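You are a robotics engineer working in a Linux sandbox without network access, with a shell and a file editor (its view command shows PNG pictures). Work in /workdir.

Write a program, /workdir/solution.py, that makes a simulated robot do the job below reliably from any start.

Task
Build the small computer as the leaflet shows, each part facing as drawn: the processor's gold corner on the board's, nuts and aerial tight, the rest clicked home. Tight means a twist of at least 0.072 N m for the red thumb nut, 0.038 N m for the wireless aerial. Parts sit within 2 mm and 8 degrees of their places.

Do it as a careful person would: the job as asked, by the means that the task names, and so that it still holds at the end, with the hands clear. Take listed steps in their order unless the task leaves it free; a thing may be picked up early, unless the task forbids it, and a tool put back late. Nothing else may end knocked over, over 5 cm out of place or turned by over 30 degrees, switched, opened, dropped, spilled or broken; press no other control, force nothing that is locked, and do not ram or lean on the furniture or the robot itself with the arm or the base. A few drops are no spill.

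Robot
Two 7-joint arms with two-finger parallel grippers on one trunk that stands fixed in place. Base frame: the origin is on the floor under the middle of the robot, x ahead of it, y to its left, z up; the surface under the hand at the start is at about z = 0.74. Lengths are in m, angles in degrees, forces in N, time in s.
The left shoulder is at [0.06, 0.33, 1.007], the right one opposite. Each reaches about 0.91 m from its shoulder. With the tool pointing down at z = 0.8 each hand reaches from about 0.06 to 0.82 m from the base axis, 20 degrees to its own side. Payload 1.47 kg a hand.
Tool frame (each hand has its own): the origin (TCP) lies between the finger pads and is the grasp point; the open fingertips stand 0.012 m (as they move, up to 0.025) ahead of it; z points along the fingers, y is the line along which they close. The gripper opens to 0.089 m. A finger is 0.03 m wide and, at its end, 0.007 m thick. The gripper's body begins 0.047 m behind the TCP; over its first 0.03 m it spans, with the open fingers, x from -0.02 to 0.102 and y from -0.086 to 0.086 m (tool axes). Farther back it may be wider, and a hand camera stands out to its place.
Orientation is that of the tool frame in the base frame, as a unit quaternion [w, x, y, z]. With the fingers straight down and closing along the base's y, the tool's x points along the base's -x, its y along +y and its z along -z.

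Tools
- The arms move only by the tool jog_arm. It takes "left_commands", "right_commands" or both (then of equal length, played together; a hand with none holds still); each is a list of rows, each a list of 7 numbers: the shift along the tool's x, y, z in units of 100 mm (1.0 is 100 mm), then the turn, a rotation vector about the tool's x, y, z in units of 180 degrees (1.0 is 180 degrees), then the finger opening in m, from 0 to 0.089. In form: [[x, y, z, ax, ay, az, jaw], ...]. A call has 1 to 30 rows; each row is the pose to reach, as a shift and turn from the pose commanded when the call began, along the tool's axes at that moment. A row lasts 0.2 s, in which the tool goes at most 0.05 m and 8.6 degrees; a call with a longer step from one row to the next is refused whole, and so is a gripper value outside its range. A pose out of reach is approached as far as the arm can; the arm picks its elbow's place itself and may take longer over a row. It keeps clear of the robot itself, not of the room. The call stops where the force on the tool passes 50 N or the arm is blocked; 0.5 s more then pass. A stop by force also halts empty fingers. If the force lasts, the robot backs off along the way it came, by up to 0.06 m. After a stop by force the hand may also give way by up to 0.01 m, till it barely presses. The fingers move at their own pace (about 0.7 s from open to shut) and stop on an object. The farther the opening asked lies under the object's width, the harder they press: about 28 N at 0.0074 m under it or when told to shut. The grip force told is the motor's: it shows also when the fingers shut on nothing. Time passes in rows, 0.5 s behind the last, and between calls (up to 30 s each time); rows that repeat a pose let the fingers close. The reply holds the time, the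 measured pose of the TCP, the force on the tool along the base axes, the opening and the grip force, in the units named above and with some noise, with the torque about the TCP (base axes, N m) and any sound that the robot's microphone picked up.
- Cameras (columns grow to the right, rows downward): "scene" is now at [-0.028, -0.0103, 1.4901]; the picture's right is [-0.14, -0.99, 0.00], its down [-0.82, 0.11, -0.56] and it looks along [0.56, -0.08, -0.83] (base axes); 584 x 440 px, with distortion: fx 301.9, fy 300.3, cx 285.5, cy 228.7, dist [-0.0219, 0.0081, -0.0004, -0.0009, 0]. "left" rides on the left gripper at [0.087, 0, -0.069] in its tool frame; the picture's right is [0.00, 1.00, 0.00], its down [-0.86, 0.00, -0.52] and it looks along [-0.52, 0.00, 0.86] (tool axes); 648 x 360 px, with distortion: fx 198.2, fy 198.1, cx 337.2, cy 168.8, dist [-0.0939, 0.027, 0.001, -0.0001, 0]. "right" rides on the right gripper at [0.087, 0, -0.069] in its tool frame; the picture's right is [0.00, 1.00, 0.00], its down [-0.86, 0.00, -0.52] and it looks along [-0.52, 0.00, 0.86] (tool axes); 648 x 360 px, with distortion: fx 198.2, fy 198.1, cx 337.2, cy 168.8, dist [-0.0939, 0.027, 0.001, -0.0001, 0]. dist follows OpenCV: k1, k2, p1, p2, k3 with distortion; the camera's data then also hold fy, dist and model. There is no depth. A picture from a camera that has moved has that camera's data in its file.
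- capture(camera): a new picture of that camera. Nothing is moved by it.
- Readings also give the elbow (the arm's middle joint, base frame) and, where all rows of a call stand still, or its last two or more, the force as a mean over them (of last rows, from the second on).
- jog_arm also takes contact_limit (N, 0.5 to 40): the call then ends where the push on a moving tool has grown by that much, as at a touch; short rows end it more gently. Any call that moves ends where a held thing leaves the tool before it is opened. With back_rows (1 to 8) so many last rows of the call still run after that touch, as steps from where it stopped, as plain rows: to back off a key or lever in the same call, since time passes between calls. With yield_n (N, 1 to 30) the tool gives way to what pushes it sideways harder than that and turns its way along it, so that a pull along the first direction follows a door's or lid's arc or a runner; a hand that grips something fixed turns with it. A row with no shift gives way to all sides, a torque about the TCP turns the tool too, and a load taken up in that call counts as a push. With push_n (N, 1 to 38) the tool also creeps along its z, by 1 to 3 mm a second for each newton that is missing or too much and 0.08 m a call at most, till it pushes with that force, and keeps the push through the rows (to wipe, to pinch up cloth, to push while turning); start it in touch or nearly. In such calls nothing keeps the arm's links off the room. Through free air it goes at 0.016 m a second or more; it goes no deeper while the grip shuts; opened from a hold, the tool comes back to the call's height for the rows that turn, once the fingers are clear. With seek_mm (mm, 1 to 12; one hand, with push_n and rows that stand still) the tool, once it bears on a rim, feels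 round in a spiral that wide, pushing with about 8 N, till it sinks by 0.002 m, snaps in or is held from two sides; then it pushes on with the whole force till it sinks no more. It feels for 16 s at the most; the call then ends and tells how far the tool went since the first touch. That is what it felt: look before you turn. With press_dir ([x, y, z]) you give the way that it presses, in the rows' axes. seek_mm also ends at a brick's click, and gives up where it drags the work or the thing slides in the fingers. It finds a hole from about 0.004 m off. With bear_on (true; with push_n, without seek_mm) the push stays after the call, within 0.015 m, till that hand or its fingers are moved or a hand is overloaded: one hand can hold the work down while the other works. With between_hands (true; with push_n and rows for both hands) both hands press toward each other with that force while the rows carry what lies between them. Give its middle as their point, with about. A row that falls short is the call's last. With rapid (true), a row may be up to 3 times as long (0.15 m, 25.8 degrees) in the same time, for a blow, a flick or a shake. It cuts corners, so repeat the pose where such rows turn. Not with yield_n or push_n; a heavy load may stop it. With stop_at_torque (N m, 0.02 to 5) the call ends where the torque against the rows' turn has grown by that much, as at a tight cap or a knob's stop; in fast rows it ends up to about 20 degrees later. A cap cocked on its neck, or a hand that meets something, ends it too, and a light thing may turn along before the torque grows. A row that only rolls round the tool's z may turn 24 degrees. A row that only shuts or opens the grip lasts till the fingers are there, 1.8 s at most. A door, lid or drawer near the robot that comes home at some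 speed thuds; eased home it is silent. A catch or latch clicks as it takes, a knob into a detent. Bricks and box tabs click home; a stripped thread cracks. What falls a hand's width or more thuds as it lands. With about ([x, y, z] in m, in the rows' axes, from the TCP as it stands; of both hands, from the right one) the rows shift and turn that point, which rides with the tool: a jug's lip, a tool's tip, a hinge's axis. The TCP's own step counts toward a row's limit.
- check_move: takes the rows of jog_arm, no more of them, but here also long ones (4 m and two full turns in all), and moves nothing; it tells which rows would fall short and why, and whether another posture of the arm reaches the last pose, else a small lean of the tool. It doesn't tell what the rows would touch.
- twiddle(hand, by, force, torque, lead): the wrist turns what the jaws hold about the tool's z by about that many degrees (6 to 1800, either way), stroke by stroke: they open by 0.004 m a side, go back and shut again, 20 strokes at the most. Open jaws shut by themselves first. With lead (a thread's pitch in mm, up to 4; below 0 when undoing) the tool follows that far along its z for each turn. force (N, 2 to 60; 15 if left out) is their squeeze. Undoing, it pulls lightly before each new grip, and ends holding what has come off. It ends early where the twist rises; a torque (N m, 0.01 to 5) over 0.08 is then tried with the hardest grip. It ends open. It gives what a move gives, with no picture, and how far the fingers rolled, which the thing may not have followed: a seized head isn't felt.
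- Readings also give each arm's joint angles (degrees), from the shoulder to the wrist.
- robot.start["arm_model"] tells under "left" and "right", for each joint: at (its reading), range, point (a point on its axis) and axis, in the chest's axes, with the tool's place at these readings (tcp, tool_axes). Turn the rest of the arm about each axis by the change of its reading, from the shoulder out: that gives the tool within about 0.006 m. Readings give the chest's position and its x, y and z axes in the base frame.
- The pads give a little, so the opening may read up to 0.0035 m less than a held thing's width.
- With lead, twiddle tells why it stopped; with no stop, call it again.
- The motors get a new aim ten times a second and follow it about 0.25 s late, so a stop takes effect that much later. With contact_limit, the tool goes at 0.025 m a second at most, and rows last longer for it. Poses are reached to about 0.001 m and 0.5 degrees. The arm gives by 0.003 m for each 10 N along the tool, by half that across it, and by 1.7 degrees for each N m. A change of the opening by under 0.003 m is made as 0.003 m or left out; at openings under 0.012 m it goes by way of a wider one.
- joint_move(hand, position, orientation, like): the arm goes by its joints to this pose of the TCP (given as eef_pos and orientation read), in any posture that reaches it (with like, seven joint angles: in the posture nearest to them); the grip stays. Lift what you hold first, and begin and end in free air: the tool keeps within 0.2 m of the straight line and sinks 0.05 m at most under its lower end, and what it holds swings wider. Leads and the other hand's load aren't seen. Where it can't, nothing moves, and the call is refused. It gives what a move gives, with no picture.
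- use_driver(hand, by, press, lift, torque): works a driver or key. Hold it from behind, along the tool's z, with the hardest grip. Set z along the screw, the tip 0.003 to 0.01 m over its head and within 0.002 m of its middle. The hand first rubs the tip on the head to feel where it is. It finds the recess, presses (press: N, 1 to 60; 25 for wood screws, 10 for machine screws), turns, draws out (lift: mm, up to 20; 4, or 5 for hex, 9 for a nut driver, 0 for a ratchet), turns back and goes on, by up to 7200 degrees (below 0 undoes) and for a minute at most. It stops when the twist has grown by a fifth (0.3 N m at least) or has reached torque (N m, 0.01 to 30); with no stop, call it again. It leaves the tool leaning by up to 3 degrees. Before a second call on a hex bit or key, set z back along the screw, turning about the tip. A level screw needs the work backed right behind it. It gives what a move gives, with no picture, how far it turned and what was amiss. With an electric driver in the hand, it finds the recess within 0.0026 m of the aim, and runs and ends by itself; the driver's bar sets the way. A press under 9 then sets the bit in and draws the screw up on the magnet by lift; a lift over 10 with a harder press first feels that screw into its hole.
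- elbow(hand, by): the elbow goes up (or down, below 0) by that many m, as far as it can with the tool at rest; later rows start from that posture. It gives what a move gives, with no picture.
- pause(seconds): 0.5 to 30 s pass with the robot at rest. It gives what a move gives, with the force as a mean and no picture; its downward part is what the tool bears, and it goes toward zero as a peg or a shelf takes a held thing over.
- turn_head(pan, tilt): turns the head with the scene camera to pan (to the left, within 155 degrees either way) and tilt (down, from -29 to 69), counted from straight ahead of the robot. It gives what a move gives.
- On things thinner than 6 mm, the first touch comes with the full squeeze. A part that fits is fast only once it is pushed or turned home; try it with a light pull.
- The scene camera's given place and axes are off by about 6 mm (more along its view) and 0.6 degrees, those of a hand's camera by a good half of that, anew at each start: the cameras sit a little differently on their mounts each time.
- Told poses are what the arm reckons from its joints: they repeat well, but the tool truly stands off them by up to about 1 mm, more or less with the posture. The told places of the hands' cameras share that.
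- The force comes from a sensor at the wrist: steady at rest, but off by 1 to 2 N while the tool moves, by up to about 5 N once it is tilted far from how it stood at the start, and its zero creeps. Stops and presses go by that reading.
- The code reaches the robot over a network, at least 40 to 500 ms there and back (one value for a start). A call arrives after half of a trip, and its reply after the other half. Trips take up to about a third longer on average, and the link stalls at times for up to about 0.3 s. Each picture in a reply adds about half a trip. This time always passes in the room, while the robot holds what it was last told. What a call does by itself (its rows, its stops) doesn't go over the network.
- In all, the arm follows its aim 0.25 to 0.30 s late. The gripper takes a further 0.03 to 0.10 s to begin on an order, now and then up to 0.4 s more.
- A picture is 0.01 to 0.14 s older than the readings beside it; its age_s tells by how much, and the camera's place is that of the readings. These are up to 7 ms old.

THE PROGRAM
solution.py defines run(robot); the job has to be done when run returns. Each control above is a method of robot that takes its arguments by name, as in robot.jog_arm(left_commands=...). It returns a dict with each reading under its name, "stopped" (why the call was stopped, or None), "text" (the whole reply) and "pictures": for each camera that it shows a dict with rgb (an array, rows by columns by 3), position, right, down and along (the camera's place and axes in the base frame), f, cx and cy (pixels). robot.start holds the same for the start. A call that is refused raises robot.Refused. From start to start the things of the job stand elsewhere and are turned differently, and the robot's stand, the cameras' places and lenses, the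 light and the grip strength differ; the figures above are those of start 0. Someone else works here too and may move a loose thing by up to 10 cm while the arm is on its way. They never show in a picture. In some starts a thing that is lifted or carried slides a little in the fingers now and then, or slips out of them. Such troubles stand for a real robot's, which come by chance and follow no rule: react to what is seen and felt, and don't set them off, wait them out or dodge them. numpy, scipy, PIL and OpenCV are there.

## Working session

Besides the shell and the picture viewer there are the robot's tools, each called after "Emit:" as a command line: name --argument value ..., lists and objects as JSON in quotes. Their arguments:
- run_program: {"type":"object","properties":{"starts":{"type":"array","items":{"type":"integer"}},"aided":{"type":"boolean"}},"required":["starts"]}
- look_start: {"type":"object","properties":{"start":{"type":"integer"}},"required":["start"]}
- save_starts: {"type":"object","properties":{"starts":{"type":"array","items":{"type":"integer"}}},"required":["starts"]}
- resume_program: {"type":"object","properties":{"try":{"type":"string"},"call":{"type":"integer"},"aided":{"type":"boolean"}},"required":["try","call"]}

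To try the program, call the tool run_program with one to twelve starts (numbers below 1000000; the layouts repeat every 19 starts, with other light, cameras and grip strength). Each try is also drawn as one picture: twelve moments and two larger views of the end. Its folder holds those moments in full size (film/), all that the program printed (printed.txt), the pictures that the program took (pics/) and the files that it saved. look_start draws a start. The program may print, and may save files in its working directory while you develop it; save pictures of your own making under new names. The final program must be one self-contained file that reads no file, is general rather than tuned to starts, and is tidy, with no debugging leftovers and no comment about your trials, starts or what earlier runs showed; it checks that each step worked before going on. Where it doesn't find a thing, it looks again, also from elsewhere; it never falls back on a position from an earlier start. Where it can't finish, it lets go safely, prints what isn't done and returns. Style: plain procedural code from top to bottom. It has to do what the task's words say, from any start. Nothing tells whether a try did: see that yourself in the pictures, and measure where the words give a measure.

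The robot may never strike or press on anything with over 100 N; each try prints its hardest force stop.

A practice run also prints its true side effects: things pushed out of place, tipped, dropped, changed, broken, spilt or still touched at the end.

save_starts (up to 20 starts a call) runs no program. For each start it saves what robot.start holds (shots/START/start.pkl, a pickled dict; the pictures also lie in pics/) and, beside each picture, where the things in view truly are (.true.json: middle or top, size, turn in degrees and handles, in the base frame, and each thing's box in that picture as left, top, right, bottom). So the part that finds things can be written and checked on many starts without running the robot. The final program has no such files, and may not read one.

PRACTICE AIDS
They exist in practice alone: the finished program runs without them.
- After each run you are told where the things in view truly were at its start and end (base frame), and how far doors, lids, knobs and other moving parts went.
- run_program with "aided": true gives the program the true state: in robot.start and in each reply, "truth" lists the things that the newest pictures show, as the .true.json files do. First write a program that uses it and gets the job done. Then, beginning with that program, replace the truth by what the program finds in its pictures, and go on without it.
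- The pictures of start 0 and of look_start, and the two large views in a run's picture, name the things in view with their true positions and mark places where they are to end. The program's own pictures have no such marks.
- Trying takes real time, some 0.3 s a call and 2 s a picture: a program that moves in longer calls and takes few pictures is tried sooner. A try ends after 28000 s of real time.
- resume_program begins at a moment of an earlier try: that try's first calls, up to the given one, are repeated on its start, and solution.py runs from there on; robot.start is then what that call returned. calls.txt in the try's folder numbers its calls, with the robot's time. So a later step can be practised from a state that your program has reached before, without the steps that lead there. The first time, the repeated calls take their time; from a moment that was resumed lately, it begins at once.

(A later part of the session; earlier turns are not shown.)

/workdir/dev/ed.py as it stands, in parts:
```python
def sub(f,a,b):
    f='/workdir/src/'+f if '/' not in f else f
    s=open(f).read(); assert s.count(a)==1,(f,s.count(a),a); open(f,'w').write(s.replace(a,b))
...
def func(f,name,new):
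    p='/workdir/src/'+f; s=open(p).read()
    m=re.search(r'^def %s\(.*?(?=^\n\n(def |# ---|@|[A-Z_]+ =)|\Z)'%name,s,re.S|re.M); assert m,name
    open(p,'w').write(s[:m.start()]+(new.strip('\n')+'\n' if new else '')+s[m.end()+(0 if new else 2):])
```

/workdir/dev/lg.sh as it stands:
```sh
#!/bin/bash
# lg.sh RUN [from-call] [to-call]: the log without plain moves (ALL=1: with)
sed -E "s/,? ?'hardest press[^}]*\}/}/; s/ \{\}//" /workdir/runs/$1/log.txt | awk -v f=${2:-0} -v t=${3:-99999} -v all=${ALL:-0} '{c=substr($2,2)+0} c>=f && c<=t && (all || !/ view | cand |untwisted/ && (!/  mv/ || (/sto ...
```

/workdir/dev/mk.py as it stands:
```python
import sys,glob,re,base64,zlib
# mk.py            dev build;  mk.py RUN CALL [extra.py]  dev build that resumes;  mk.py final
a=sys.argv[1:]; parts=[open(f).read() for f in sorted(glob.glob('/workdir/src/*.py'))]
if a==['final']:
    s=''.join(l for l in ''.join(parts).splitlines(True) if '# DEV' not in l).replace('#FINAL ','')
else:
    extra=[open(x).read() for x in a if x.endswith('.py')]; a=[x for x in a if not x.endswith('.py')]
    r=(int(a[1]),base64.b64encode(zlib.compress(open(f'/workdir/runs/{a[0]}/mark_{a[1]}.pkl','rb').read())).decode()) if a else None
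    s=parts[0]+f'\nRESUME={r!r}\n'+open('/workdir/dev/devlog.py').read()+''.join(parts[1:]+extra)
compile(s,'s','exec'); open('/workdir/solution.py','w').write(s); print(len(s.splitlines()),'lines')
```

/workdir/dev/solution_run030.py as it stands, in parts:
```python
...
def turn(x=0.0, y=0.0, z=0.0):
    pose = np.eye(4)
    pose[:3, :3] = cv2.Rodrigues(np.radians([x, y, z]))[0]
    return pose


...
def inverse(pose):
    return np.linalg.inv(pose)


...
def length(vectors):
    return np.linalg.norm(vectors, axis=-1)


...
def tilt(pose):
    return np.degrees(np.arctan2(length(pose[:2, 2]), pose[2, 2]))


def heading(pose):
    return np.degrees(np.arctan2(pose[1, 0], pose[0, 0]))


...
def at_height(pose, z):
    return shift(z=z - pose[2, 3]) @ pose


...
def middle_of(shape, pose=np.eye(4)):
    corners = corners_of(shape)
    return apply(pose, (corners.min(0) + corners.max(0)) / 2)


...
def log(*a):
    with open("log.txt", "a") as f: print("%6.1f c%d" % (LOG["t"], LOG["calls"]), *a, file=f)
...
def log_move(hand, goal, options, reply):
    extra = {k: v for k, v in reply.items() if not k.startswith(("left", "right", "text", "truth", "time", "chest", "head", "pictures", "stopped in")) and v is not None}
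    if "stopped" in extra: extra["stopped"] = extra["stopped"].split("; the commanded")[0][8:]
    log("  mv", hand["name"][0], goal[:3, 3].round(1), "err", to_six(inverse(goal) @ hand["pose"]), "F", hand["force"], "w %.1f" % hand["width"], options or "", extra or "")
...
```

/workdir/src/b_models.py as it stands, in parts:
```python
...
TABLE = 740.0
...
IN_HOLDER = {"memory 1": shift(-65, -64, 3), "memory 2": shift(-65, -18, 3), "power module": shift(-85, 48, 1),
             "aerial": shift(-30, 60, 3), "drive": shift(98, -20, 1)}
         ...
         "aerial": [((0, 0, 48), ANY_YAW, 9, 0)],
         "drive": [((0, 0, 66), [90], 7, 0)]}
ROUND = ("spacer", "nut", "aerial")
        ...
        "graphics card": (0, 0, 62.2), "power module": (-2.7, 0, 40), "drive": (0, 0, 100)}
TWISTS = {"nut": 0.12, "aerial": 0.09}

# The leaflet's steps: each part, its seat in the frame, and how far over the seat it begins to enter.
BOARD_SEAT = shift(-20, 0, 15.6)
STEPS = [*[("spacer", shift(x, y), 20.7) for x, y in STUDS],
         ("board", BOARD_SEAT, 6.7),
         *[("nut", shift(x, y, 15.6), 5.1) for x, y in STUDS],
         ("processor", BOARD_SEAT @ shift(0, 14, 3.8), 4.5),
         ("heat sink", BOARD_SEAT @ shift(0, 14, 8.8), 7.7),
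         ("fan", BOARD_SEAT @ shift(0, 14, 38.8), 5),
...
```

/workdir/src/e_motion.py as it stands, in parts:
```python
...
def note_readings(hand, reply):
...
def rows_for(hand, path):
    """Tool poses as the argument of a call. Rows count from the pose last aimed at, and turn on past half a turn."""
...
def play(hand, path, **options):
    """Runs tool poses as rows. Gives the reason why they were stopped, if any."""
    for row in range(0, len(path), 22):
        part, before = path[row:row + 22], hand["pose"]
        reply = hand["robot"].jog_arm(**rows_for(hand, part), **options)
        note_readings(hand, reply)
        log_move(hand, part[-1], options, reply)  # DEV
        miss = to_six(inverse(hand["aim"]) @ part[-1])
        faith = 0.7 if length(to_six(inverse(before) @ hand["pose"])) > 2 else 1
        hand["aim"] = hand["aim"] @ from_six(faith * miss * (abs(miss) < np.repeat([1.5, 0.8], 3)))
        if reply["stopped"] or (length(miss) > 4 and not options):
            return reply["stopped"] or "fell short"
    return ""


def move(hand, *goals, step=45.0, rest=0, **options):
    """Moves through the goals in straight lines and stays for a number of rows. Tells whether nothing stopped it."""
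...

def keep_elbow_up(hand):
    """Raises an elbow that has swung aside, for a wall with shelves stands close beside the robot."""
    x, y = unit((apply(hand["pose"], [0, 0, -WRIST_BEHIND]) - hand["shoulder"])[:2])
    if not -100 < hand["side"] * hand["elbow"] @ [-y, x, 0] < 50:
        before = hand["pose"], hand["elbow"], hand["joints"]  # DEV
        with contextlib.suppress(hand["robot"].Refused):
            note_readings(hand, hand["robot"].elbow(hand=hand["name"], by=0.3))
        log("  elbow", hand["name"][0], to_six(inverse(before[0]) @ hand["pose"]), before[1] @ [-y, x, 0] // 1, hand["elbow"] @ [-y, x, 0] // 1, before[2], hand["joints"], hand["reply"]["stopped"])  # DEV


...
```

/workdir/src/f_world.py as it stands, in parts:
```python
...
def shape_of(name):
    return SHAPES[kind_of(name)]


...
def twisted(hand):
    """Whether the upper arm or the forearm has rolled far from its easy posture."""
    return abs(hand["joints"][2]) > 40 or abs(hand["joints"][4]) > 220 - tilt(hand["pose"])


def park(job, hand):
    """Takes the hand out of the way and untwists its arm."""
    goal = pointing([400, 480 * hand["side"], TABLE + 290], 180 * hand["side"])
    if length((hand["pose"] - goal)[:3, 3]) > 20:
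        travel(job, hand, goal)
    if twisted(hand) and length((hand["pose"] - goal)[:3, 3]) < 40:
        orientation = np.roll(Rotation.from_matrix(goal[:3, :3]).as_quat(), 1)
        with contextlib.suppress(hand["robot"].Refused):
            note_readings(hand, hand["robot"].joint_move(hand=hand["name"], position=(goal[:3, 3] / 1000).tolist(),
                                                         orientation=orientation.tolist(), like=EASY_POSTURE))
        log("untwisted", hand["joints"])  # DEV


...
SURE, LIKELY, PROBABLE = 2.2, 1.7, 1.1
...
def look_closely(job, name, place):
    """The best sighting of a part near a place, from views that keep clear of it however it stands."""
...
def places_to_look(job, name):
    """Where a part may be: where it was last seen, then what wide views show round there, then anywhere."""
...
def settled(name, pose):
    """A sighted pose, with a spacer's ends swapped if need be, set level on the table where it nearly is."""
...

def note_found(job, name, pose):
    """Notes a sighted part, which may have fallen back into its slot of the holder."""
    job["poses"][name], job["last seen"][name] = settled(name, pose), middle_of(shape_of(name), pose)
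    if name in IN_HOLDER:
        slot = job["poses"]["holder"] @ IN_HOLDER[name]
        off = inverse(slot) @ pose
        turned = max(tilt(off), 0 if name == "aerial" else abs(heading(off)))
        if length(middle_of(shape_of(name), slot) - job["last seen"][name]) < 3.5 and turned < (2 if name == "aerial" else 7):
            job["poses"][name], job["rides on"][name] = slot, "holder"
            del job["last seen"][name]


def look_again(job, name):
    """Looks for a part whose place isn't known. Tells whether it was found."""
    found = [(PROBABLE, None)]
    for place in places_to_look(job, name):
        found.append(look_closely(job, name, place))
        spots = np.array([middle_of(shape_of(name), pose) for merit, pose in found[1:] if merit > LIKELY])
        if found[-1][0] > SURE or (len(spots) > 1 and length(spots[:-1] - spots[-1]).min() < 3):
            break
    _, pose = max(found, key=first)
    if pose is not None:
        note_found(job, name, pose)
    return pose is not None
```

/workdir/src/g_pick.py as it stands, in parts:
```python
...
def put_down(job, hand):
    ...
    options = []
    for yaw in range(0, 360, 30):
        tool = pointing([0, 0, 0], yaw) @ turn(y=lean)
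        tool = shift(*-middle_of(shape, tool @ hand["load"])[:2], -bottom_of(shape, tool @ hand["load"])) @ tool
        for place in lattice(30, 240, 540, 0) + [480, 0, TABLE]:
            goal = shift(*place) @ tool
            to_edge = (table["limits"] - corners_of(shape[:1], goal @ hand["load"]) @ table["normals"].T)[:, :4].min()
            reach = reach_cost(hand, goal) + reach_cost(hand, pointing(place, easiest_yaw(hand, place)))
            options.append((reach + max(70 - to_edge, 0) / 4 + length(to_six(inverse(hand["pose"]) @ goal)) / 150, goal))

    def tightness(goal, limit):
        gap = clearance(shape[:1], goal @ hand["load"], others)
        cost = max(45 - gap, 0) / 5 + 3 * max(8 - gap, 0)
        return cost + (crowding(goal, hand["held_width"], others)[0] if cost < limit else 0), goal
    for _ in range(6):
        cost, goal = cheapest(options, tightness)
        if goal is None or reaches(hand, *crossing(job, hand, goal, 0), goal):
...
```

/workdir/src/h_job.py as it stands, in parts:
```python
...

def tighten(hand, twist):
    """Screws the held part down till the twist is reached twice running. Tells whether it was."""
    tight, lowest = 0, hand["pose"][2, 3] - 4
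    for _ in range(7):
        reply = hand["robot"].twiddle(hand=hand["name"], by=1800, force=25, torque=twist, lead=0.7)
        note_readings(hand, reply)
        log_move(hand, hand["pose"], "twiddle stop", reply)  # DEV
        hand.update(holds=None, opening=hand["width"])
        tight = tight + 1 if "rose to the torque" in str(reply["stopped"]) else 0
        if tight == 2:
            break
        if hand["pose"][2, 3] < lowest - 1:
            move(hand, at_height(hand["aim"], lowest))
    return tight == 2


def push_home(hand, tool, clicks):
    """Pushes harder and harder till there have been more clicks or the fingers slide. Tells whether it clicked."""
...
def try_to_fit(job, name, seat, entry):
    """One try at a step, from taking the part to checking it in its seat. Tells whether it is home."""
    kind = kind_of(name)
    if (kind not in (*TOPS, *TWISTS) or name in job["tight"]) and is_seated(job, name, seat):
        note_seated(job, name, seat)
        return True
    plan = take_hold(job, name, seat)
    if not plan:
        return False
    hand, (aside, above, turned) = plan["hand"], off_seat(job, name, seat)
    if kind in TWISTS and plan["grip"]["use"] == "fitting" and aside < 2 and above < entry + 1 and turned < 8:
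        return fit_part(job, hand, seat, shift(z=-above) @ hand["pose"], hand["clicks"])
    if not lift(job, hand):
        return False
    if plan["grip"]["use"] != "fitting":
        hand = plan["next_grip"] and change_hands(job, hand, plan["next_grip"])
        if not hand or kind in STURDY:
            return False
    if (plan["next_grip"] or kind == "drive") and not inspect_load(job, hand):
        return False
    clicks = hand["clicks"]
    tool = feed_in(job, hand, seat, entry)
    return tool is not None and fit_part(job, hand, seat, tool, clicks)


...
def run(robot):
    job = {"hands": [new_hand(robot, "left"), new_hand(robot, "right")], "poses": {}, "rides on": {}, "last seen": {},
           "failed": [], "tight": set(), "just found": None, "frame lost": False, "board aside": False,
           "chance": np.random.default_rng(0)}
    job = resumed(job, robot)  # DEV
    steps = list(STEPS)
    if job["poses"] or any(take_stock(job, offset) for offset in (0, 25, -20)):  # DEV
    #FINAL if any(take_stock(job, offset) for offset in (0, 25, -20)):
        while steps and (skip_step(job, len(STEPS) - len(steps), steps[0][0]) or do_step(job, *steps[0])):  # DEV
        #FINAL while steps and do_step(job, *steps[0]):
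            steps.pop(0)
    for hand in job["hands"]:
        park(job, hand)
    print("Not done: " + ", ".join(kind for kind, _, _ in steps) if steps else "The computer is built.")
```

```bash
cd /workdir && for f in runs/0{29,30,35}*/log.txt; do awk '/MARK step 17/{on=1} on && / inspected /{sub(/.*inspected/,"");a=$0} on && / fed /{sub(/.*fed/,""); print a " | " $0}' $f; done | sed -E 's/\[ */[/g; s/ +/ /g; s/(\.[0-9])[0-9]+/\1/g' | awk -F'[][]' '{print $2 " | " $4 " | " $6}'; sed -n 1,77p src/b_models.py | grep -n -i -A4 "drive\|\"frame\"\|\"holder\"" | cut -c1-170 | head -60; grep -n -A22 "^def tip_depth" src/*.py | cut -d- -f3- | cut -c1-170
```

```text
-0.7 0.0 0.4 -0.0 -0.0 0.1  | -1.0 -0.3 -0.5 0.0 0.2 -0.0 | -0.2 -0.2 -0.5 0.1 0.1 -0.2
-2.2 0.0 1.0 -0.1 0. 0.0 | -0.6 -0.2 -0.9 0.0 0.0 -0.0 | 0.5 -0.4 -24.3 -0.1 0.1 -0.0
-0.2 0.0 4.2 -0.1 0.9 0.0 | -0.3 -0.2 -0.8 0.0 -0.0 -0.  | -0.1 0.2 -11.5 -0.1 0.0 0.1
-0.6 0.0 0.8 -0.1 0. 0.1  | -0.6 -0.3 -0.8 0.0 0.0 -0.  | 0.2 0.3 -14.0 0.1 0.2 -0.0
-0.7 0.0 0.6 -0.0 0. 0.1  | -1.4 -0.2 -0.9 0. -0.0 0.0 | -0.1 -0.3 -1.4 -0.0 0.0 -0.0
-1.6 0.0 0.5 -0. 1.0 0.0 | -2.2 -0.1 -1.4 0.1 0.3 -0.  | -0.7 1.2 -28.5 0.0 -0.0 -0.1
0.2 -0. -0.6 -0. 0.2 0.0 | -1.5 -0.2 -0.0 0.1 0.4 0.0 | 0.0 0.3 -29.2 0.0 -0.1 0.2
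-0.8 0.0 -0.7 -0.0 -0.0 0.0 | -1.9 -0.2 -0.1 0.0 0.4 0.  | 0.1 0.2 -1.8 0.1 0.1 -0.1 
-0.2 0.0 -0.0 -0.0 -0.1 0.0 | 1.3 0.3 1.1 -0.1 -0.1 -0.  | -0.1 -0.4 -2.2 -0.2 0.1 0.1
-0.8 0.0 1.0 -0.0 0.0 0.0 | -1.1 0.2 0.7 0.0 0.0 -0.0 | 0.4 0.1 -1.3 0.1 -0.0 -0.1
-0.9 0.0 -1.2 -0.1 0.2 0.0 | 2. 0.3 0.0 -0.1 -0.1 0.0 | 0.4 0.4 -2.4 0.2 -0.2 -0.1 
-1.2 0.0 0.3 -0.0 0.1 0.0 | -0.3 0.2 0.6 -0.0 -0.3 -0.0 | -0.1 0.6 -8.0 -0.0 0.1 0.1
-0.9 0.0 0.2 -0.0 -0.1 0.1  | -0.0 0.3 0.9 -0.1 0. -0.0 | -0.5 0.2 -1.1 -0.0 0.1 0.2
-0.6 0.0 -0.2 -0.0 -0.0 0.0 | 1.6 0.3 1.0 -0.1 -0.3 0.  | 0.4 -0.1 -2.5 -0.0 0.2 0.0
-0.4 0.0 0.1 -0.1 0.0 0.1  | -0.2 0.3 0.6 -0.1 0.0 0.0 | -0.1 0.0 -1.1 0.0 -0.0 0.1
-1.6 0.0 0.1 -0.0 0.2 0.0 | 0.8 0.3 0.8 -0.0 0.0 -0.0 | 0.1 0.0 -1.6 0.1 0.0 -0.1
-1.6 0.0 1.0 -0.0 -0. 0.0 | -0.4 0.3 0.6 -0.0 0.2 -0.0 | -0.1 -0.0 -1.4 -0.0 0.1 0.0
-1.8 0.0 0.9 -0.0 -0.0 0.0 | 0.2 0.3 1.0 -0.0 0.2 -0.0 | -0.2 0.2 -16.2 -0.1 -0.1 -0.1
-1.5 0.0 0.7 -0.1 0.1 0.0 | -0.4 0.2 0.9 -0.0 0.1 0.0 | -0.5 0.3 -13.6 0.0 -0.2 0.2
-0.4 0.0 0.2 -0.0 0.0 0.0 | -1.6 0.3 0.7 -0.0 -0.2 0.0 | -0.3 -0.1 -1.5 0.2 0.1 0.1
-1.9 0.0 0.7 -0.1 0.0 0.0 | 0.6 0.2 0.8 -0.0 0.4 0.0 | 0.2 0.2 -2.0 0.1 -0.1 -0.1
-1.4 0.0 -0.1 -0.0 0. 0.0 | 1.7 0.3 0.3 -0.1 -0.4 0.  | -0.8 0.2 -17.3 0. -0.0 0.2
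-1.1 0.0 0.1 -0.1 0.0 0.0 | 1.1 0.3 1.0 -0.0 -0.0 0.0 | -0.0 -0.5 -1.9 -0.1 -0. 0.0
-1.0 0.0 0.4 -0.0 -0.0 0.0 | 2.7 0.2 1.1 -0.0 0.4 0.0 | -0.0 -0.2 -2.4 -0.3 0.1 0.1
11:# All parts have the frame's axes when they are fitted: x toward the drive's dock, y away from the red stripe.
12-SHAPES = {
13:    "frame": [top_only(plate(124.7, 99.6, 8, -5, 0, "white")), box(-85, 45, -96.5, -91.5, 0, 0.2, "red"),
14-              hollow(block(102, -40, 7.9, 39.4, 0, 23)), rod(104, 70, 5.5, 0, 12, "gold"), rod(104, 70, 3, 12, 17.5, "gold"),
15-              *[rod(x, y, 2, 0, 20.5, "metal") for x, y in STUDS]],
16-    "leaflet": placed([box(-207, 207, 0, 310, -3, 0, "white")], turn(x=61)),
17:    "holder": [plate(114.8, 84.8, 6, -3, 0), *[hollow(faint(block(*slot))) for slot in HOLDER_SLOTS]],
18-    "stand": [block(0, 0, 60, 60, -26.6, -23.6), *[block(x, 0, 5, 60, -23.6, -1.6) for x in (-55, 55)]],
19-    "pedestal": [block(0, 0, 25, 25, -14, -11.5), block(0, 0, 13, 13, -11.5, 0)],
20-    "spacer": [rod(0, 0, 6.55, 0, 14)],
21-    "board": [block(0, 0, 85, 85, -1.6, 0, "blue"), *[rod(x, y, 5.1, 0, 0.1, "gold") for x, y in square(77)],
--
55:    "drive": [block(0, 0, 3.3, 34.9, 0, 100), box(3.3, 3.5, -28.5, 28.5, 50.3, 59.5, "green"),
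56-              faint(box(3.3, 3.5, -20, 20, 64, 86, "metal"))],
57-}
58-
59-LYING_FACE_UP = turn(y=-90)
--
63:RESTS = {"frame": ([shift(z=12)], 6, 360), "board": ([shift(z=26.6)], 6, 360), "holder": ([shift(z=3)], 6, 360),
64-         "leaflet": ([shift(z=3) @ turn(z=-135)], 3, 90), "spacer": ([shift()], 360, 360), "nut": ([shift()], 360, 360),
65-         "processor": ([shift(z=14)], 15, 360), "heat sink": ([shift()], 10, 180), "fan": ([shift()], 10, 90),
66-         "graphics card": ([shift(35, 0, 4) @ LYING_FACE_UP, shift(-35, 0, 13) @ LYING_FACE_DOWN], 10, 360)}
67-
--
69:             "aerial": shift(-30, 60, 3), "drive": shift(98, -20, 1)}
70-
71-# Where a thing looks otherwise from afar than its shape tells: the leaflet's foot and the filled holder.
72-LOOKS = {"leaflet": [box(-207, 207, 0, 24, 0, 3, "white"), box(-225, 225, 24, 50, 20, 30, "white")],
73:         "holder": SHAPES["holder"] + [block(-65, -64, 34, 5, 0, 23, "green"), block(-65, -18, 34, 5, 0, 23, "green"),
74-                                       block(-87, 48, 4, 23, 0, 25, "gold")]}
75-
76-# The grips with which parts are fitted: where the fingertips are in the part, the yaws, the width and how shaky it is.
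77-ANY_YAW = range(0, 180, 15)
src/a_geometry.py:173:def tip_depth(opening):
    """How far the fingertips stand ahead of the TCP; they swing on 55 mm links."""
    return np.sqrt(55.0 ** 2 - min(opening / 2 - 9.0, 45) ** 2) - 30.3


@functools.lru_cache(maxsize=64)
def gripper_shape(opening):
    tip, half = tip_depth(opening), opening / 2
    solids = [box(-22, 22, -45, 45, -80, -45), box(-38, 38, -52, 52, -220, -80)]
    for side in (-1, 1):
        solids += [block(0, side * (half + 3.7), 15, 3.7, tip - 40, tip),
                   block(0, side * (half + 7), 8.5, 7, tip - 40, tip - 10.5),
                   block(0, side * (half + 10), 17, 10, tip - 60, tip - 36),
                   block(0, side * (half + 16), 12, 12, tip - 70, tip - 42),
                   block(0, side * (half + 26), 10, 16, -100, tip - 56)]
    return solids
```

```bash
cd /workdir && grep -n "50 N\|force on the tool passed\|passed" runs/035_start48/texts.txt | head -3 | cut -c1-200; W=190 dev/lg.sh 035_start48 335 357 | grep -v elbow; echo;  W=150 dev/lg.sh 035_start49 316 441 | grep -v elbow
```

```text
5149:stops so far: 1, the hardest at 50 N
5150:stopped: the force on the tool passed its limit at 50 N (the readings are from after the stop); the commanded pose is now the measured one
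5174:stops so far: 1, the hardest at 50 N
c335 mv r [489.5 -4. 834.6] err [0.2 0.1 0.4 0.0 -0.2 -0.0] F [-0.6 -0.0 1.] w 54.0 {contact_limit: 8} {stops so far: 1, the hardest at 50 N}
c336 group frame [0.0 0.0 -0.1 -0.0 0.3 0.1] e0.76
c337 mv r [489.7 -4. 823.5] err [0.1 0.2 0.1 0.0 -0.1 0.1] F [-0.6 -0.0 1.1] w 54.0 {contact_limit: 4} {stops so far: 1, the hardest at 50 N}
c338 lowered [-0.3 -0.3 -1.2 0.0 -0.1 0.1] [-0.6 -0.2 0.2]
c338 fed [-0.3 -0.3 -1.2 0.0 -0.1 0.1] [-0.6 -0.2 0.2] [-0.0 0.0 -0.0]
c339 mv r [489.5 -3.9 814.1] err [-0.0 -0.5 0.1 0.0 -0.0 0.0] F [-5.1 3.3 -11.2] w 54.0 {push_n: 12} {stops so far: 1, the hardest at 50 N}
c340 mv r [488.7 -4.4 810.5] err [0.9 -1.1 -3.0 0.1 0.1 0.0] F [-8.3 5.9 -22.5] w 54.0 {push_n: 24} {stops so far: 1, the hardest at 50 N}
c341 mv r [489.7 -3.2 806.8] err [1.4 0.0 0.2 0.5 0.6 -0.0] F [-11.2 9.5 -36.0] w 54.0 {push_n: 38} {stops so far: 1, the hardest at 50 N}
c341 home False True [1.4 -0.6 6.1 0.5 0.5 0.] [-11.2 9.5 -36.0]
c342 mv r [491.2 -3.4 806.6] err [-0.3 0.3 -0.3 0.2 0.5 0.2] F [1.2 0.6 -15.1] w 54.0 {stops so far: 1, the hardest at 50 N}
c343 mv r [490.8 -3.7 806.9] err [-0.7 0.2 -0.2 -0.1 0.3 -0.] F [3.5 -1.1 -8.0] w 54.0 {stops so far: 1, the hardest at 50 N}
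c344 mv r [490. -3.9 807.1] err [-0.3 0.1 -0.1 0.0 0.2 -0.] F [5.7 -2.6 -3.5] w 54.0 {stops so far: 1, the hardest at 50 N}
c345 mv r [490. -3.9 807.1] err [-0.2 0. -0.8 0.0 0.2 -0.] F [-0.4 -0.3 -0.5] w 62.4 {stops so far: 1, the hardest at 50 N}
c346 mv r [488.8 -4.6 852.1] err [-5.4 2.1 4.4 -0.4 -0.1 -0.0] F [-0.5 -0.0 -0.0] w 62.4 {stops so far: 1, the hardest at 50 N}
c347 group frame [-0.2 0.3 0.0 0.0 0.3 0.0] e0.72
c348 mv r [489.7 -3.7 859.6] err [-0.7 0.4 -0.4 0.0 0.2 -0.1] F [-0.4 0.2 0.3] w 62.4 {stops so far: 1, the hardest at 50 N}
c349 mv r [489.5 -3.8 859.7] err [-0.0 0.5 -0.0 -0. -0.1 -0.0] F [-0.6 0.0 0.2] w 41.3 {stops so far: 1, the hardest at 50 N}
c350 touched [0.0 -0.1 -2.4 -0. 0. -0.1] [-0.1 0.2 -0.9] [0. 0.0 0.]
c351 mv r [489.7 -3.7 831.7] err [0.8 -1.3 -0.5 -0.1 0.2 0.0] F [-3. 1.1 -11.8] w 36.5 {push_n: 12} {stops so far: 1, the hardest at 50 N}
c352 mv r [489.2 -3.8 828.8] err [1.5 -2.2 -3.1 0.0 0.2 0.0] F [-6.2 3.3 -23.9] w 38.4 {push_n: 24} {stops so far: 1, the hardest at 50 N}
c353 mv r [490.9 -1.7 824.7] err [-0.1 0.5 -5.9 -0.3 0.0 0.2] F [-11.0 6.9 -36.6] w 39.1 {push_n: 38} {heard: snap, stops so far: 1, the hardest at 50 N}
c353 pressed True [1.0 -1.5 -1.1 -0.3 0.0 0.2] [-11.0 6.9 -36.6]
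c354 mv r [490.8 -2.2 830.7] err [-0.3 -0.7 -0.7 -0.1 0. -0.1] F [-1.3 0.9 -2.7] w 37.2 {stopped: in row 2 (right hand): the held thing left the tool, stops so far: 1, the hardest at 50 N}
c355 mv r [490.8 -2.2 830.7] err [0.3 -0.6 -0. -0. 0. -0.1] F [-1.7 0.7 -2.3] w 41.3 {stops so far: 1, the hardest at 50 N}
c356 mv r [490.8 -2.2 830.7] err [0.4 -0.5 -0.1 -0. 0. -0.1] F [-1.6 1. -2.3] w 41.3 {stops so far: 1, the hardest at 50 N}
c357 mv r [490.8 -2.2 860.7] err [-0.0 -1.1 0.5 0. 0.1 -0.1] F [-0.7 -0.1 0.3] w 41.3 {stops so far: 1, the hardest at 50 N}
c357 MARK step 11 fan
c357 plan fan right cost 5.1 50 60.0 [-196.6 0. 0.] [-0. -0. 24.8] fitting

c316 mv r [398.5 -54. 854.] err [-8.6 7.3 0.3 -0.1 -0.2 -4.9] F [0.5 0.7 0.3] w 26.0 {stopped: in row 6 (right hand): the held thing left the tool}
c317 LOST processor
c330 sighted processor 25 3.0 [387.8 -77.3 777.5] tilt 8
c330 plan processor right cost 14.0 30.6 40.6 [-84.5 8.2 0.9] [-0. -0. 25.8] fitting
c335 fit processor [-0.3 -0. -0.0 0. -0. -0.1] e0.8 c0.72
c337 closed processor 30.8 30.6 [0.1 0.0 -0.1 -0.0 -0.0 0.1] [0.3 1.1 -0.0]
c341 mv r [398.6 -54.2 815.9] err [0. 0.3 -18.5 -0.0 0.1 0.3] F [-0.6 0.6 0.1] w 18.4 {contact_limit: 8} {stopped: in row 3 (right hand): the held thi
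c342 LOST processor
c355 sighted processor 25 3.0 [397.2 -48.7 775.9] tilt 7
c355 plan processor right cost 15.4 30.6 40.6 [-150.5 6.1 3.1] [-0. 0. 25.8] fitting
c361 fit processor [-0.4 -0.0 -0.1 -0. -0.0 -1.3] e0.7 c0.85
c363 closed processor 17.9 30.6 [-0.2 -0.1 1.4 0.1 -0.0 0.0] [0.5 0.6 -5.0]
c364 MISSED processor [-0.2 -0.1 1.4 0.1 -0.0 0.0]
c381 sighted processor 25 3.0 [395.2 -44.1 776.3] tilt 8
c381 plan processor left cost 17.9 30.6 40.6 [208.7 7.0 3.4] [-0. 0. 25.8] fitting
c393 fit processor [0.0 -0.0 -0.3 -0. -0.0 -1.3] e0.6 c0.81
c395 closed processor 17.9 30.6 [-0.0 -0.5 1.2 0.3 -0.2 -0.0] [0.1 0.4 -6.5]
c396 MISSED processor [-0.0 -0.5 1.2 0.3 -0.2 -0.0]
c424 sighted processor 25 2.9 [393.6 -40.7 776.5] tilt 9
c424 plan processor right cost 18.5 30.6 35.0 [-62.9 8.2 3.7] [-0. -0. 25.8] fitting
c429 fit processor [-0.1 -0.3 0.0 -0.0 -0.0 0.2] e0.8 c0.81
c431 closed processor 30.8 30.6 [0.4 0.2 0.1 -0.0 0.1 0.1] [-1.0 0.7 -0.1]
c436 group frame [0.1 -0.6 0.1 -0.0 0.0 -0.0] e0.81
c438 lowered [-0.1 0.2 -1.6 0.0 0. -0.0] [-0.7 1.0 0.8]
c438 home False True [-0.1 0.2 -1.6 0.0 0. -0.0] [-0.7 1.0 0.8]
c441 group frame [-0.2 0.4 0.1 0.3 -0.0 0.0] e0.85
c441 seated processor [-0.0 0.2 0.0 -1.4 -0.3 0.3] e0.7 c0.83
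c441 MARK step 10 heat sink
c441 plan heat sink right cost 3.4 54 64.0 [-175.6 -0. 0.0] [0. -0. 31.6] fitting
```

```bash
cd /workdir && W=130 dev/lg.sh 035_start53 141 334 | grep -v elbow; echo; W=130 dev/lg.sh 035_start51 535 680 | grep -v elbow | awk '!s[$1]++'
```

```text
c141 mv l [289.1 -63.2 827.9] err [-5.7 1.1 -0.3 -0.1 -0.1 -1.3] F [-0.3 -0.0 0.5] w 0.0 {stopped: in row 8 (left hand): the held 
c142 LOST spacer 3
c167 sighted spacer 3 25 0.6 [273.3 -80.8 742.5] tilt 82
c167 sighted spacer 3 50 0.6 [351.9 -80.4 741.3] tilt 97
c167 sighted spacer 3 100 0.3 [393.8 -83.0 742.7] tilt 77
c182 sighted spacer 3 130 3.2 [303.3 -178.6 746.8] tilt 88
c200 sighted spacer 3 25 3.6 [303.0 -178.5 746.5] tilt 90
c200 plan spacer 3 right cost 38.3 14 24.0 [-169.6 0.1 0.0] [9.8 -18.7 7.] pinch
c206 fit spacer 3 [-0.3 0.6 -0.0 -0. -0. -0.2] e0.8 c0.98
c208 closed spacer 3 14.0 14 [0.1 0.2 0.0 -0.0 0.0 -0.0] [-0.3 0.2 0.4]
c210 put down spacer 3 cost 2.1 [367.6 -484.4 765.8] [-210. 0. 0.]
c215 mv r [367.7 -484.4 750.8] err [0.0 -0.1 -19.7 -0.0 -0.2 0.0] F [-0.3 0.4 0.2] w 14.0 {contact_limit: 2.5} {stopped: in row 7 
c233 sighted spacer 3 25 3.8 [359.9 -480.2 746.4] tilt 90
c233 plan spacer 3 right cost 20.4 13 23.0 [-299.8 0. 0.] [0.4 -19.1 16.0] pinch
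c240 fit spacer 3 [0.2 0.3 -0.0 -0. 0. -2.0] e0.9 c0.98
c242 closed spacer 3 12.0 13 [0.2 0.3 -0.1 0. 0. 0.0] [-0.1 0.3 -0.2]
c244 put down spacer 3 cost 10.0 [652.5 -342.8 763.5] [-120. 60.6 -35.]
c249 mv r [652.6 -342.9 748.5] err [14.3 -0.3 -5.1 0.1 0.0 0.0] F [0.1 0.1 -0.3] w 12.0 {contact_limit: 2.5} {stopped: in row 9 (r
c268 sighted spacer 3 25 3.8 [658.9 -332.2 746.1] tilt 1
c268 plan spacer 3 right cost 1.8 13 23.0 [-180.3 0. 0.] [0. 0. 27.1] fitting
c278 fit spacer 3 [-3.0 -1.2 0. 0. -0. 0.] e0.1 c0.00
c280 closed spacer 3 0.0 13 [-0.4 0.0 -0.0 -0. -0.2 -0.1] [-0.1 -0.1 0.3]
c281 MISSED spacer 3 [-0.4 0.0 -0.0 -0. -0.2 -0.1]
c299 sighted spacer 3 25 0.2 [658.8 -300.5 851.1] tilt 150
c299 sighted spacer 3 50 3.6 [619.1 -390.9 746.5] tilt 0
c314 sighted spacer 3 25 4.0 [618.8 -390.4 746.2] tilt 1
c314 plan spacer 3 right cost 0.5 13 23.0 [-191.2 0. 0.] [0. 0. 27.1] fitting
c320 fit spacer 3 [0.2 0.2 -0.0 0. 0. -0.] e0.9 c0.98
c322 closed spacer 3 12.9 13 [0.1 0.1 -0.3 -0.1 0.1 -0.0] [-0.2 -0.1 0.2]
c329 group frame [1.0 -0.2 -0.2 0.0 -0.1 0.0] e0.97
c329 load spacer 3 [-0.9 0. 1.0 -0. -0.6 -0.] e0.9 [-0.9 0. 1.0 -0. -0.6 -0.] edges 0.90
c331 lowered [0.0 -0.4 -0.8 0.1 -0.0 -0.1] [0.1 0.3 -0.2]
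c331 fed [0.0 -0.4 -0.8 0.1 -0.0 -0.1] [0.1 0.3 -0.2] [0.0 0.0 -0.]
c331 home False True [0.0 -0.4 -0.8 0.1 -0.0 -0.1] [0.1 0.3 -0.2]
c334 group frame [-0.0 0.1 -0.2 0.0 -0.1 -0.0] e0.94
c334 seated spacer 3 [-0.4 -0.1 -0.0 0.0 -0.2 0.] e0.8 c0.95
c334 MARK step 3 spacer
c334 plan spacer 4 left cost 3.7 13 23.0 [90. 0. -0.] [-0. -0. 27.1] fitting

c535 LOST memory 2
c549 sighted memory 2 25 1.5 [508.6 -186.4 759.8] tilt 8
c561 sighted memory 2 130 1.5 [507.7 -186.4 760.7] tilt 12
c573 sighted memory 2 25 1.5 [508.7 -186.4 759.7] tilt 9
c612 sighted memory 2 650 0.9 [508.5 -188.4 756.2] tilt 12
c617 fit memory 2 [0.2 0.7 0.0 0. 0. 0.4] e0.4 c0.60
c619 closed memory 2 4.4 3.8 [-0.2 -0.1 0.3 0.0 -0.2 -0.2] [-0. 1.0 -0.0]
c620 mv r [512.6 -185.7 814.4] err [0.3 -4.2 28.9 0.4 0.0 0.3] F [0.7 1.3 -0.7] w 4.4 {contact_limit: 4} {stopped: in row 2 (right
c621 CAUGHT memory 2 [-6. 0. 0.]
c622 mv r [506.6 -185.7 815.4] err [0.3 -10.2 28.6 0.7 0.1 0.4] F [0.4 0.3 -1.9] w 4.4 {contact_limit: 4} {stopped: in row 3 (righ
c639 sighted memory 2 25 1.7 [507.9 -186.5 759.7] tilt 5
c658 sighted memory 2 130 1.7 [507.5 -186.8 758.5] tilt 7
c670 sighted memory 2 25 1.7 [507.9 -186.3 760.2] tilt 5
c674 group holder [0.1 -0.1 -0.1 0.1 -0.0 -0.0] e0.71
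c676 closed memory 2 4.1 3.8 [0.0 -0.4 -0.2 -0.0 0.1 -0.1] [-0.1 0.2 -0.5]
```

```bash
cd /workdir && sed -n '5100,5152p' runs/035_start48/texts.txt | grep "^c[0-9]\|left_eef\|left_force\|right_eef\|right_force\|stop\|roll\|width" | cut -c1-220; n=$(head -5149 runs/035_start48/texts.txt | grep -o "^c[0-9]* " | tail -1 | tr -dc 0-9); ALL=1 W=260 dev/lg.sh 035_start48 $((n-8)) $((n+8)) | sed 's/stops so far: 1, the hardest at 50 N//'
```

```text
c291 twiddle time: 1045.8
left_eef_pos: [0.5554, 0.0709, 0.7956]
left_force: [0.1, 0.2, -0.1]
left_width: 0.024
right_eef_pos: [0.4, -0.4798, 1.0302]
right_force: [-0.4, -0.1, 0.1]
right_width: 0.0888
fingers rolled: 1000.0
c292 twiddle time: 1112.7
left_eef_pos: [0.554, 0.0721, 0.7929]
left_force: [-2.6, 1.5, 1.7]
left_width: 0.0156
right_eef_pos: [0.4, -0.4797, 1.0303]
right_force: [-0.7, -0.1, 0.0]
right_width: 0.0888
stops so far: 1, the hardest at 50 N
stopped: the force on the tool passed its limit at 50 N (the readings are from after the stop); the commanded pose is now the measured one
fingers rolled: 849.0
c284 view 44 left
c284 group frame [0.7 -1.1 -0.1 0.0 0.0 0.0] e0.88
c284 load nut 4 [-0.9 -0.0 0.8 0. -0.1 0.] e0.9 [-1.0 -0.0 1.1 0. -2.3 0.] edges 0.94
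c285 mv l [555.8 70.3 803.9] err [0.4 -0.4 0.7 -0. 0.0 0.1] F [0.3 0.2 0.2] w 15.6 {contact_limit: 4} 
c286 mv l [555.8 70.3 792.8] err [0.5 0.0 -7.1 -0. 0.0 0.1] F [0.1 0.1 -0.2] w 15.6 {contact_limit: 3} {stopped: in row 5 (left hand): contact}
c286 lowered [0.5 0.0 -4.1 -0. 0.0 0.1] [0.1 0.1 -0.2]
c287 mv l [555.9 70.4 799.9] err [0.1 -0.2 0.2 -0.0 -0.0 -0.1] F [-1.9 -2.1 -1.7] w 15.6 {push_n: 3} 
c288 mv l [556. 70.3 799.7] err [0.1 0.5 0.5 0.1 -0.0 0.2] F [-1.0 2.5 -4.9] w 14.9 {push_n: 3} 
c289 mv l [555.4 70.5 800.7] err [0. 0. 1.5 0.0 0.1 -0.2] F [-0.1 -0.8 2.3] w 14.9 
c289 pulled [0. 0. 0. 0.0 0.1 -0.2] [-0.1 -0.8 2.3]
c290 mv l [555.4 70.5 799.2] err [-0. 0. 0. 0.0 0.1 -0.2] F [-0.1 0.3 0.2] w 14.9 
c291 mv l [555.4 70.9 795.6] err [0. 0. 0. 0. 0. -0.] F [0.0 0.2 0.1] w 24.0 twiddle stop {fingers rolled: 1000.0, strokes: 7}
c292 mv l [554. 72.1 792.9] err [-0. 0. 0. -0. -0. 0.] F [0.9 2.8 -1.7] w 15.6 twiddle stop {stopped: e on the tool passed its limit at 50 N (the readings are from after the stop), , fingers rolled: 849.0, strokes: 7}
c293 mv l [554.4 71.9 795.2] err [0.7 -0.8 -1.2 0.5 -0.1 0.] F [0.9 1.6 -0.2] w 15.6 {}
c294 mv l [554.7 72.3 796.1] err [0. 0. 0. -0. 0. -0.] F [-0.0 -0.2 0.1] w 24.0 twiddle stop {stopped: t at the wrist rose to the torque asked for, , fingers rolled: 125.0, strokes: 3}
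c295 mv l [554.7 72.2 796.1] err [0. -0. 0. -0. 0. -0.] F [-0.2 -0.1 0.4] w 24.0 twiddle stop {stopped: t at the wrist rose to the torque asked for, , fingers rolled: 1.0, strokes: 2}
c295 home False True [1.6 -1.5 -0.2 -0.5 -0.0 115.8] [-0.2 -0.1 0.4]
c296 mv l [554.7 72.2 796.2] err [-0.0 -0.0 0.1 -0. 0. -0.] F [-0.2 -0.0 0.3] w 24.0 {}
c297 mv l [554.5 72.5 841.2] err [-0.3 0.1 -0.3 -0. 0. -0.] F [0.0 -0.2 -0.] w 24.0 {}
c298 view 45 left
c298 group frame [-0.6 0.0 0.4 0.1 0.0 0.2] e0.71
c298 seated nut 4 [-0.0 0.1 -0.3 -0.0 0.0 -0.] e0.8 c0.98
c298 MARK step 9 processor
c298 plan processor right cost 7.2 37.6 47.6 [-92.1 0. -0.] [-0. 0. 22.3] fitting
c299 mv l [554.4 72.5 844.8] err [0.4 -0.4 -0.0 -0. 0. -0.] F [0.0 0.0 0.] w 24.0 {}
c300 mv l [503.9 206.3 905.6] err [-0.2 0.1 -0.7 0. -0.0 0.1] F [-0.2 -0.3 -0.3] w 88.3 {}
```

```bash
cd /workdir/dev && cat ed.py && python3 - <<'E'
from ed import *
sub('e_motion.py','''        reply = hand["robot"].jog_arm(**rows_for(hand, part), **options)
        note_readings''','''        try:
            reply = hand["robot"].jog_arm(**rows_for(hand, part), **options)
        except hand["robot"].Refused:
            log("REFUSED")  # DEV
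            return "refused"
        note_readings''')
sub('e_motion.py','(length(miss) > 4 and not options)','(length(miss) > 4 and "push_n" not in options)')
sub('e_motion.py','''def keep_elbow_up(hand):''','''def unwind(hand):
    """Turns the wrist half way back to the middle of its range."""
    play(hand, [hand["aim"] @ turn(z=hand["side"] * hand["joints"][6] * row / 8) for row in (1, 2, 3, 4)])


def keep_elbow_up(hand):''')
sub('f_world.py','''    if twisted(hand) and length((hand["pose"] - goal)[:3, 3]) < 40:
''','''    off = length((hand["pose"] - goal)[:3, 3])
    if (twisted(hand) or off > 20) and off < 200 and hand["pose"][2, 3] > TABLE + 220:
''')
sub('h_job.py','''    steps = list(STEPS)
''','''    steps = list(STEPS)
    for hand in job["hands"] * (not job["poses"]):  # DEV
    #FINAL for hand in job["hands"]:
        unwind(hand)
''')
sub('h_job.py','''if (plan["next_grip"] or kind == "drive") and not''','''if plan["next_grip"] and not''')
sub('b_models.py','"drive": [((0, 0, 66), [90], 7, 0)]}','"drive": [((0, 0, 50), [90], 7, 0), ((0, 0, 66), [90], 7, 3)]}')
sub('g_pick.py','max(70 - to_edge, 0) / 4','max(130 - to_edge, 0) ** 2 / 900')
func('h_job.py','tighten','''def tighten(hand, twist):
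    """Screws the held part down till the twist is reached twice running. Tells whether it was."""
    tight, start, turns = 0, hand["pose"][2, 3], 0
    for _ in range(7):
        reply = hand["robot"].twiddle(hand=hand["name"], by=1800, force=25, torque=twist, lead=PITCH)
        note_readings(hand, reply)
        log_move(hand, hand["pose"], "twiddle stop", reply)  # DEV
        hand.update(holds=None, opening=hand["width"])
        tight = tight + 1 if "rose to the torque" in str(reply["stopped"]) else 0
        if tight == 2:
            break
        turns += reply.get("fingers rolled", 0) / 360
        height = start - min(PITCH * turns, 4)
        if hand["pose"][2, 3] < height - 0.7:
            move(hand, at_height(hand["aim"], height))
    return tight == 2
''')
sub('b_models.py','''TWISTS = {"nut": 0.12, "aerial": 0.09}
''','''TWISTS = {"nut": 0.12, "aerial": 0.09}
PITCH = 0.7
''')
func('f_world.py','note_found','''def in_its_slot(job, name, pose):
    """Whether a part sighted at a pose has fallen back into its slot of the holder."""
    if name not in IN_HOLDER:
        return False
    off = inverse(job["poses"]["holder"] @ IN_HOLDER[name]) @ pose
    upright = tilt(off) < 2 if name == "aerial" else tilt(off) < 15 and abs(heading(off)) < 7
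    return upright and length(middle_of(shape_of(name), off) - middle_of(shape_of(name))) < 4


def note_found(job, name, pose):
    if in_its_slot(job, name, pose):
        job["poses"][name], job["rides on"][name] = job["poses"]["holder"] @ IN_HOLDER[name], "holder"
        job["last seen"].pop(name, None)
    else:
        job["poses"][name], job["last seen"][name] = settled(name, pose), middle_of(shape_of(name), pose)
''')
func('f_world.py','look_again','''def look_again(job, name):
    """Looks for a part whose place isn't known. Tells whether it was found."""
    found, spots = [(PROBABLE, None)], []
    for place in places_to_look(job, name):
        merit, pose = look_closely(job, name, place)
        merit += in_its_slot(job, name, pose)
        found.append((merit, pose))
        middle = middle_of(shape_of(name), pose)
        if merit > SURE or (merit > LIKELY and any(length(middle - other) < 3 for other in spots)):
            break
        if merit > LIKELY:
            spots.append(middle)
    _, pose = max(found, key=first)
    if pose is not None:
        note_found(job, name, pose)
    return pose is not None
''')
E
cd .. && W=130 dev/lg.sh 035_start55 275 351 | grep -v elbow | head -30;  W=130 dev/lg.sh 035_start57 165 500 | grep -v elbow | awk '!s[$1]++' | head -40
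```

```text
def sub(f,a,b):
    f='/workdir/src/'+f if '/' not in f else f
    s=open(f).read(); assert s.count(a)==1,(f,s.count(a),a); open(f,'w').write(s.replace(a,b))
import re
def func(f,name,new):
    p='/workdir/src/'+f; s=open(p).read()
    m=re.search(r'^def %s\(.*?(?=^\n\n(def |# ---|@|[A-Z_]+ =)|\Z)'%name,s,re.S|re.M); assert m,name
    open(p,'w').write(s[:m.start()]+(new.strip('\n')+'\n' if new else '')+s[m.end()+(0 if new else 2):])
c275 group frame [-0.2 1.1 0.2 -0.2 -0.0 0.3] e0.84
c275 seated nut 3 [0.2 -0.3 -0.4 0.1 -0.0 -0.] e0.8 c0.92
c275 MARK step 8 nut
c275 plan nut 4 left cost 0.7 16 26.0 [120. 0. 0.] [0. -0. 27.6] fitting
c281 fit nut 4 [3.9 -1.4 0. 0. -0. -0.] e0.0 c0.04
c302 sighted nut 4 25 -0.2 [226.0 -7.4 856.2] tilt 27
c302 sighted nut 4 50 3.4 [255.4 50.4 746.5] tilt 1
c325 sighted nut 4 25 3.4 [255.2 50.0 746.6] tilt 1
c325 plan nut 4 left cost 1.7 16 26.0 [182.6 -0. 0.] [-0. -0. 27.6] fitting
c331 fit nut 4 [-0.1 -0.1 0.0 -0. -0. -0.] e0.8 c0.99
c333 closed nut 4 15.2 16 [-0.1 -0.2 -0.3 0.2 0.1 -0.] [0.4 -0.1 0.6]
c338 group frame [0.2 0.4 0.0 0.0 0.1 0.0] e0.81
c338 load nut 4 [-1.1 0.0 1.6 0. 0.4 -0.] e0.9 [-0.7 0.0 0.9 0. 4.9 -0.] edges 0.94
c340 lowered [-0.1 -0.1 -4.2 -0.0 0.0 0.1] [0.0 0.0 1.6]
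c343 pulled [0. 0. 0. -0.0 0.1 -0.2] [-0.1 -0.4 0.7]
c344 pulled [-0.0 0.0 0. -0.0 0.1 -0.2] [-0.3 -2.2 7.1]
c346 mv l [314. 93.1 797.8] err [-0. 0. 0. -0. -0. 0.] F [-0.4 -0.2 0.6] w 24.0 twiddle stop {fingers rolled: 1120.0, strokes: 7}
c347 mv l [313.3 92.7 796.1] err [0. 0. 0. 0. 0. 0.] F [0.4 -0.3 0.8] w 24.0 twiddle stop {stopped: t at the wrist rose to the tor
c348 mv l [313.3 92.6 796.1] err [0. 0. 0. 0. 0. 0.] F [0.0 -0.4 0.5] w 24.0 twiddle stop {stopped: t at the wrist rose to the tor
c348 home False True [-0.0 -0.3 -0.8 0.1 0.5 140.1] [0.0 -0.4 0.5]
c351 group frame [-0.2 0.3 0.0 -0.1 -0.0 -0.] e0.91
c351 seated nut 4 [0.0 -0.0 -0.3 -0.0 0.1 0.] e0.8 c0.94
c351 MARK step 9 processor
c351 plan processor left cost 6.7 37.6 47.6 [91.6 0. -0.] [0. -0. 22.3] fitting
c165 sighted spacer 2 25 0.3 [369.7 155.5 855.6] tilt 117
c181 sighted spacer 2 25 0.5 [457.5 157.6 747.0] tilt 89
c194 sighted spacer 2 130 0.5 [249.9 92.7 838.3] tilt 43
c231 sighted spacer 2 650 1.4 [522.9 103.9 745.8] tilt 89
c251 sighted spacer 2 25 1.5 [559.5 94.6 747.7] tilt 90
c265 sighted spacer 2 25 1.4 [556.2 99.4 745.7] tilt 89
c272 fit board [-0.0 0.3 -0.2 -0.0 -0. -0.] e0.7 c0.73
c274 closed board 31.2 31.2 [0.5 -0.0 0.2 0.1 0.1 0.0] [0.8 0.8 -2.3]
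c276 put down board cost 1.8 [569.4 398. 767.1] [180. 0. 0.]
c281 mv l [569.4 398. 752.2] err [0.1 1.1 -15.0 -0.1 0.2 0.2] F [-0.2 -0. 2.6] w 31.2 {contact_limit: 2.5} {stopped: in row 8 (lef
c297 sighted board 25 3.5 [570.8 448.8 755.5] tilt 0
c303 fit spacer 2 [2.3 8.0 0.0 0. -0. 6.5] e0.2 c0.78
c308 fit spacer 2 [1.5 0.3 0. -0. 0. 1.5] e0.2 c0.63
c322 sighted spacer 2 25 -0.1 [539.3 126.0 763.6] tilt 92
c336 sighted spacer 2 130 1.6 [541.7 222.2 761.5] tilt 96
c348 sighted spacer 2 25 1.4 [528.7 221.0 764.2] tilt 89
c366 sighted spacer 2 25 1.4 [511.2 221.1 764.2] tilt 92
c379 sighted spacer 2 25 1.3 [565.8 220.9 764.0] tilt 91
c391 sighted spacer 2 25 1.4 [520.4 221. 763.8] tilt 87
c427 sighted spacer 2 650 1.1 [586.1 507.4 752.4] tilt 66
c443 sighted spacer 2 25 1.1 [571.2 503.2 744.8] tilt 90
c450 fit spacer 2 [-4.9 -1.0 -0. -0. -0. -4.7] e0.3 c1.00
c455 fit spacer 2 [-2.0 -0. -0.0 0. -0. 3.9] e0.2 c1.00
c457 closed spacer 2 1.6 14 [-0.4 0.0 0.4 0.2 0.0 -0.2] [-0.1 0.4 0.0]
c458 MISSED spacer 2 [-0.4 0.0 0.4 0.2 0.0 -0.2]
c472 sighted spacer 2 25 1.3 [500.1 222. 762.0] tilt 90
c485 sighted spacer 2 130 1.4 [547.5 221.4 762.3] tilt 97
c498 sighted spacer 2 25 1.4 [551.2 220.5 764.6] tilt 95
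```

```bash
cd /workdir/dev && python3 - <<'E'
from ed import *
sub('h_job.py','''            steps.pop(0)
''','''            steps.pop(0)
    else:
        print("The pictures don't show the frame, the board and the holder.")
''')
E
cd .. && python3 dev/mk.py && python3 -c "import ast;ast.parse(open('solution.py').read())" && tail -22 src/h_job.py
```

```text
2110 lines
    return False


def run(robot):
    job = {"hands": [new_hand(robot, "left"), new_hand(robot, "right")], "poses": {}, "rides on": {}, "last seen": {},
           "failed": [], "tight": set(), "just found": None, "frame lost": False, "board aside": False,
           "chance": np.random.default_rng(0)}
    job = resumed(job, robot)  # DEV
    steps = list(STEPS)
    for hand in job["hands"] * (not job["poses"]):  # DEV
    #FINAL for hand in job["hands"]:
        unwind(hand)
    if job["poses"] or any(take_stock(job, offset) for offset in (0, 25, -20)):  # DEV
    #FINAL if any(take_stock(job, offset) for offset in (0, 25, -20)):
        while steps and (skip_step(job, len(STEPS) - len(steps), steps[0][0]) or do_step(job, *steps[0])):  # DEV
        #FINAL while steps and do_step(job, *steps[0]):
            steps.pop(0)
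    else:
        print("The pictures don't show the frame, the board and the holder.")
    for hand in job["hands"]:
        park(job, hand)
    print("Not done: " + ", ".join(kind for kind, _, _ in steps) if steps else "The computer is built.")
```

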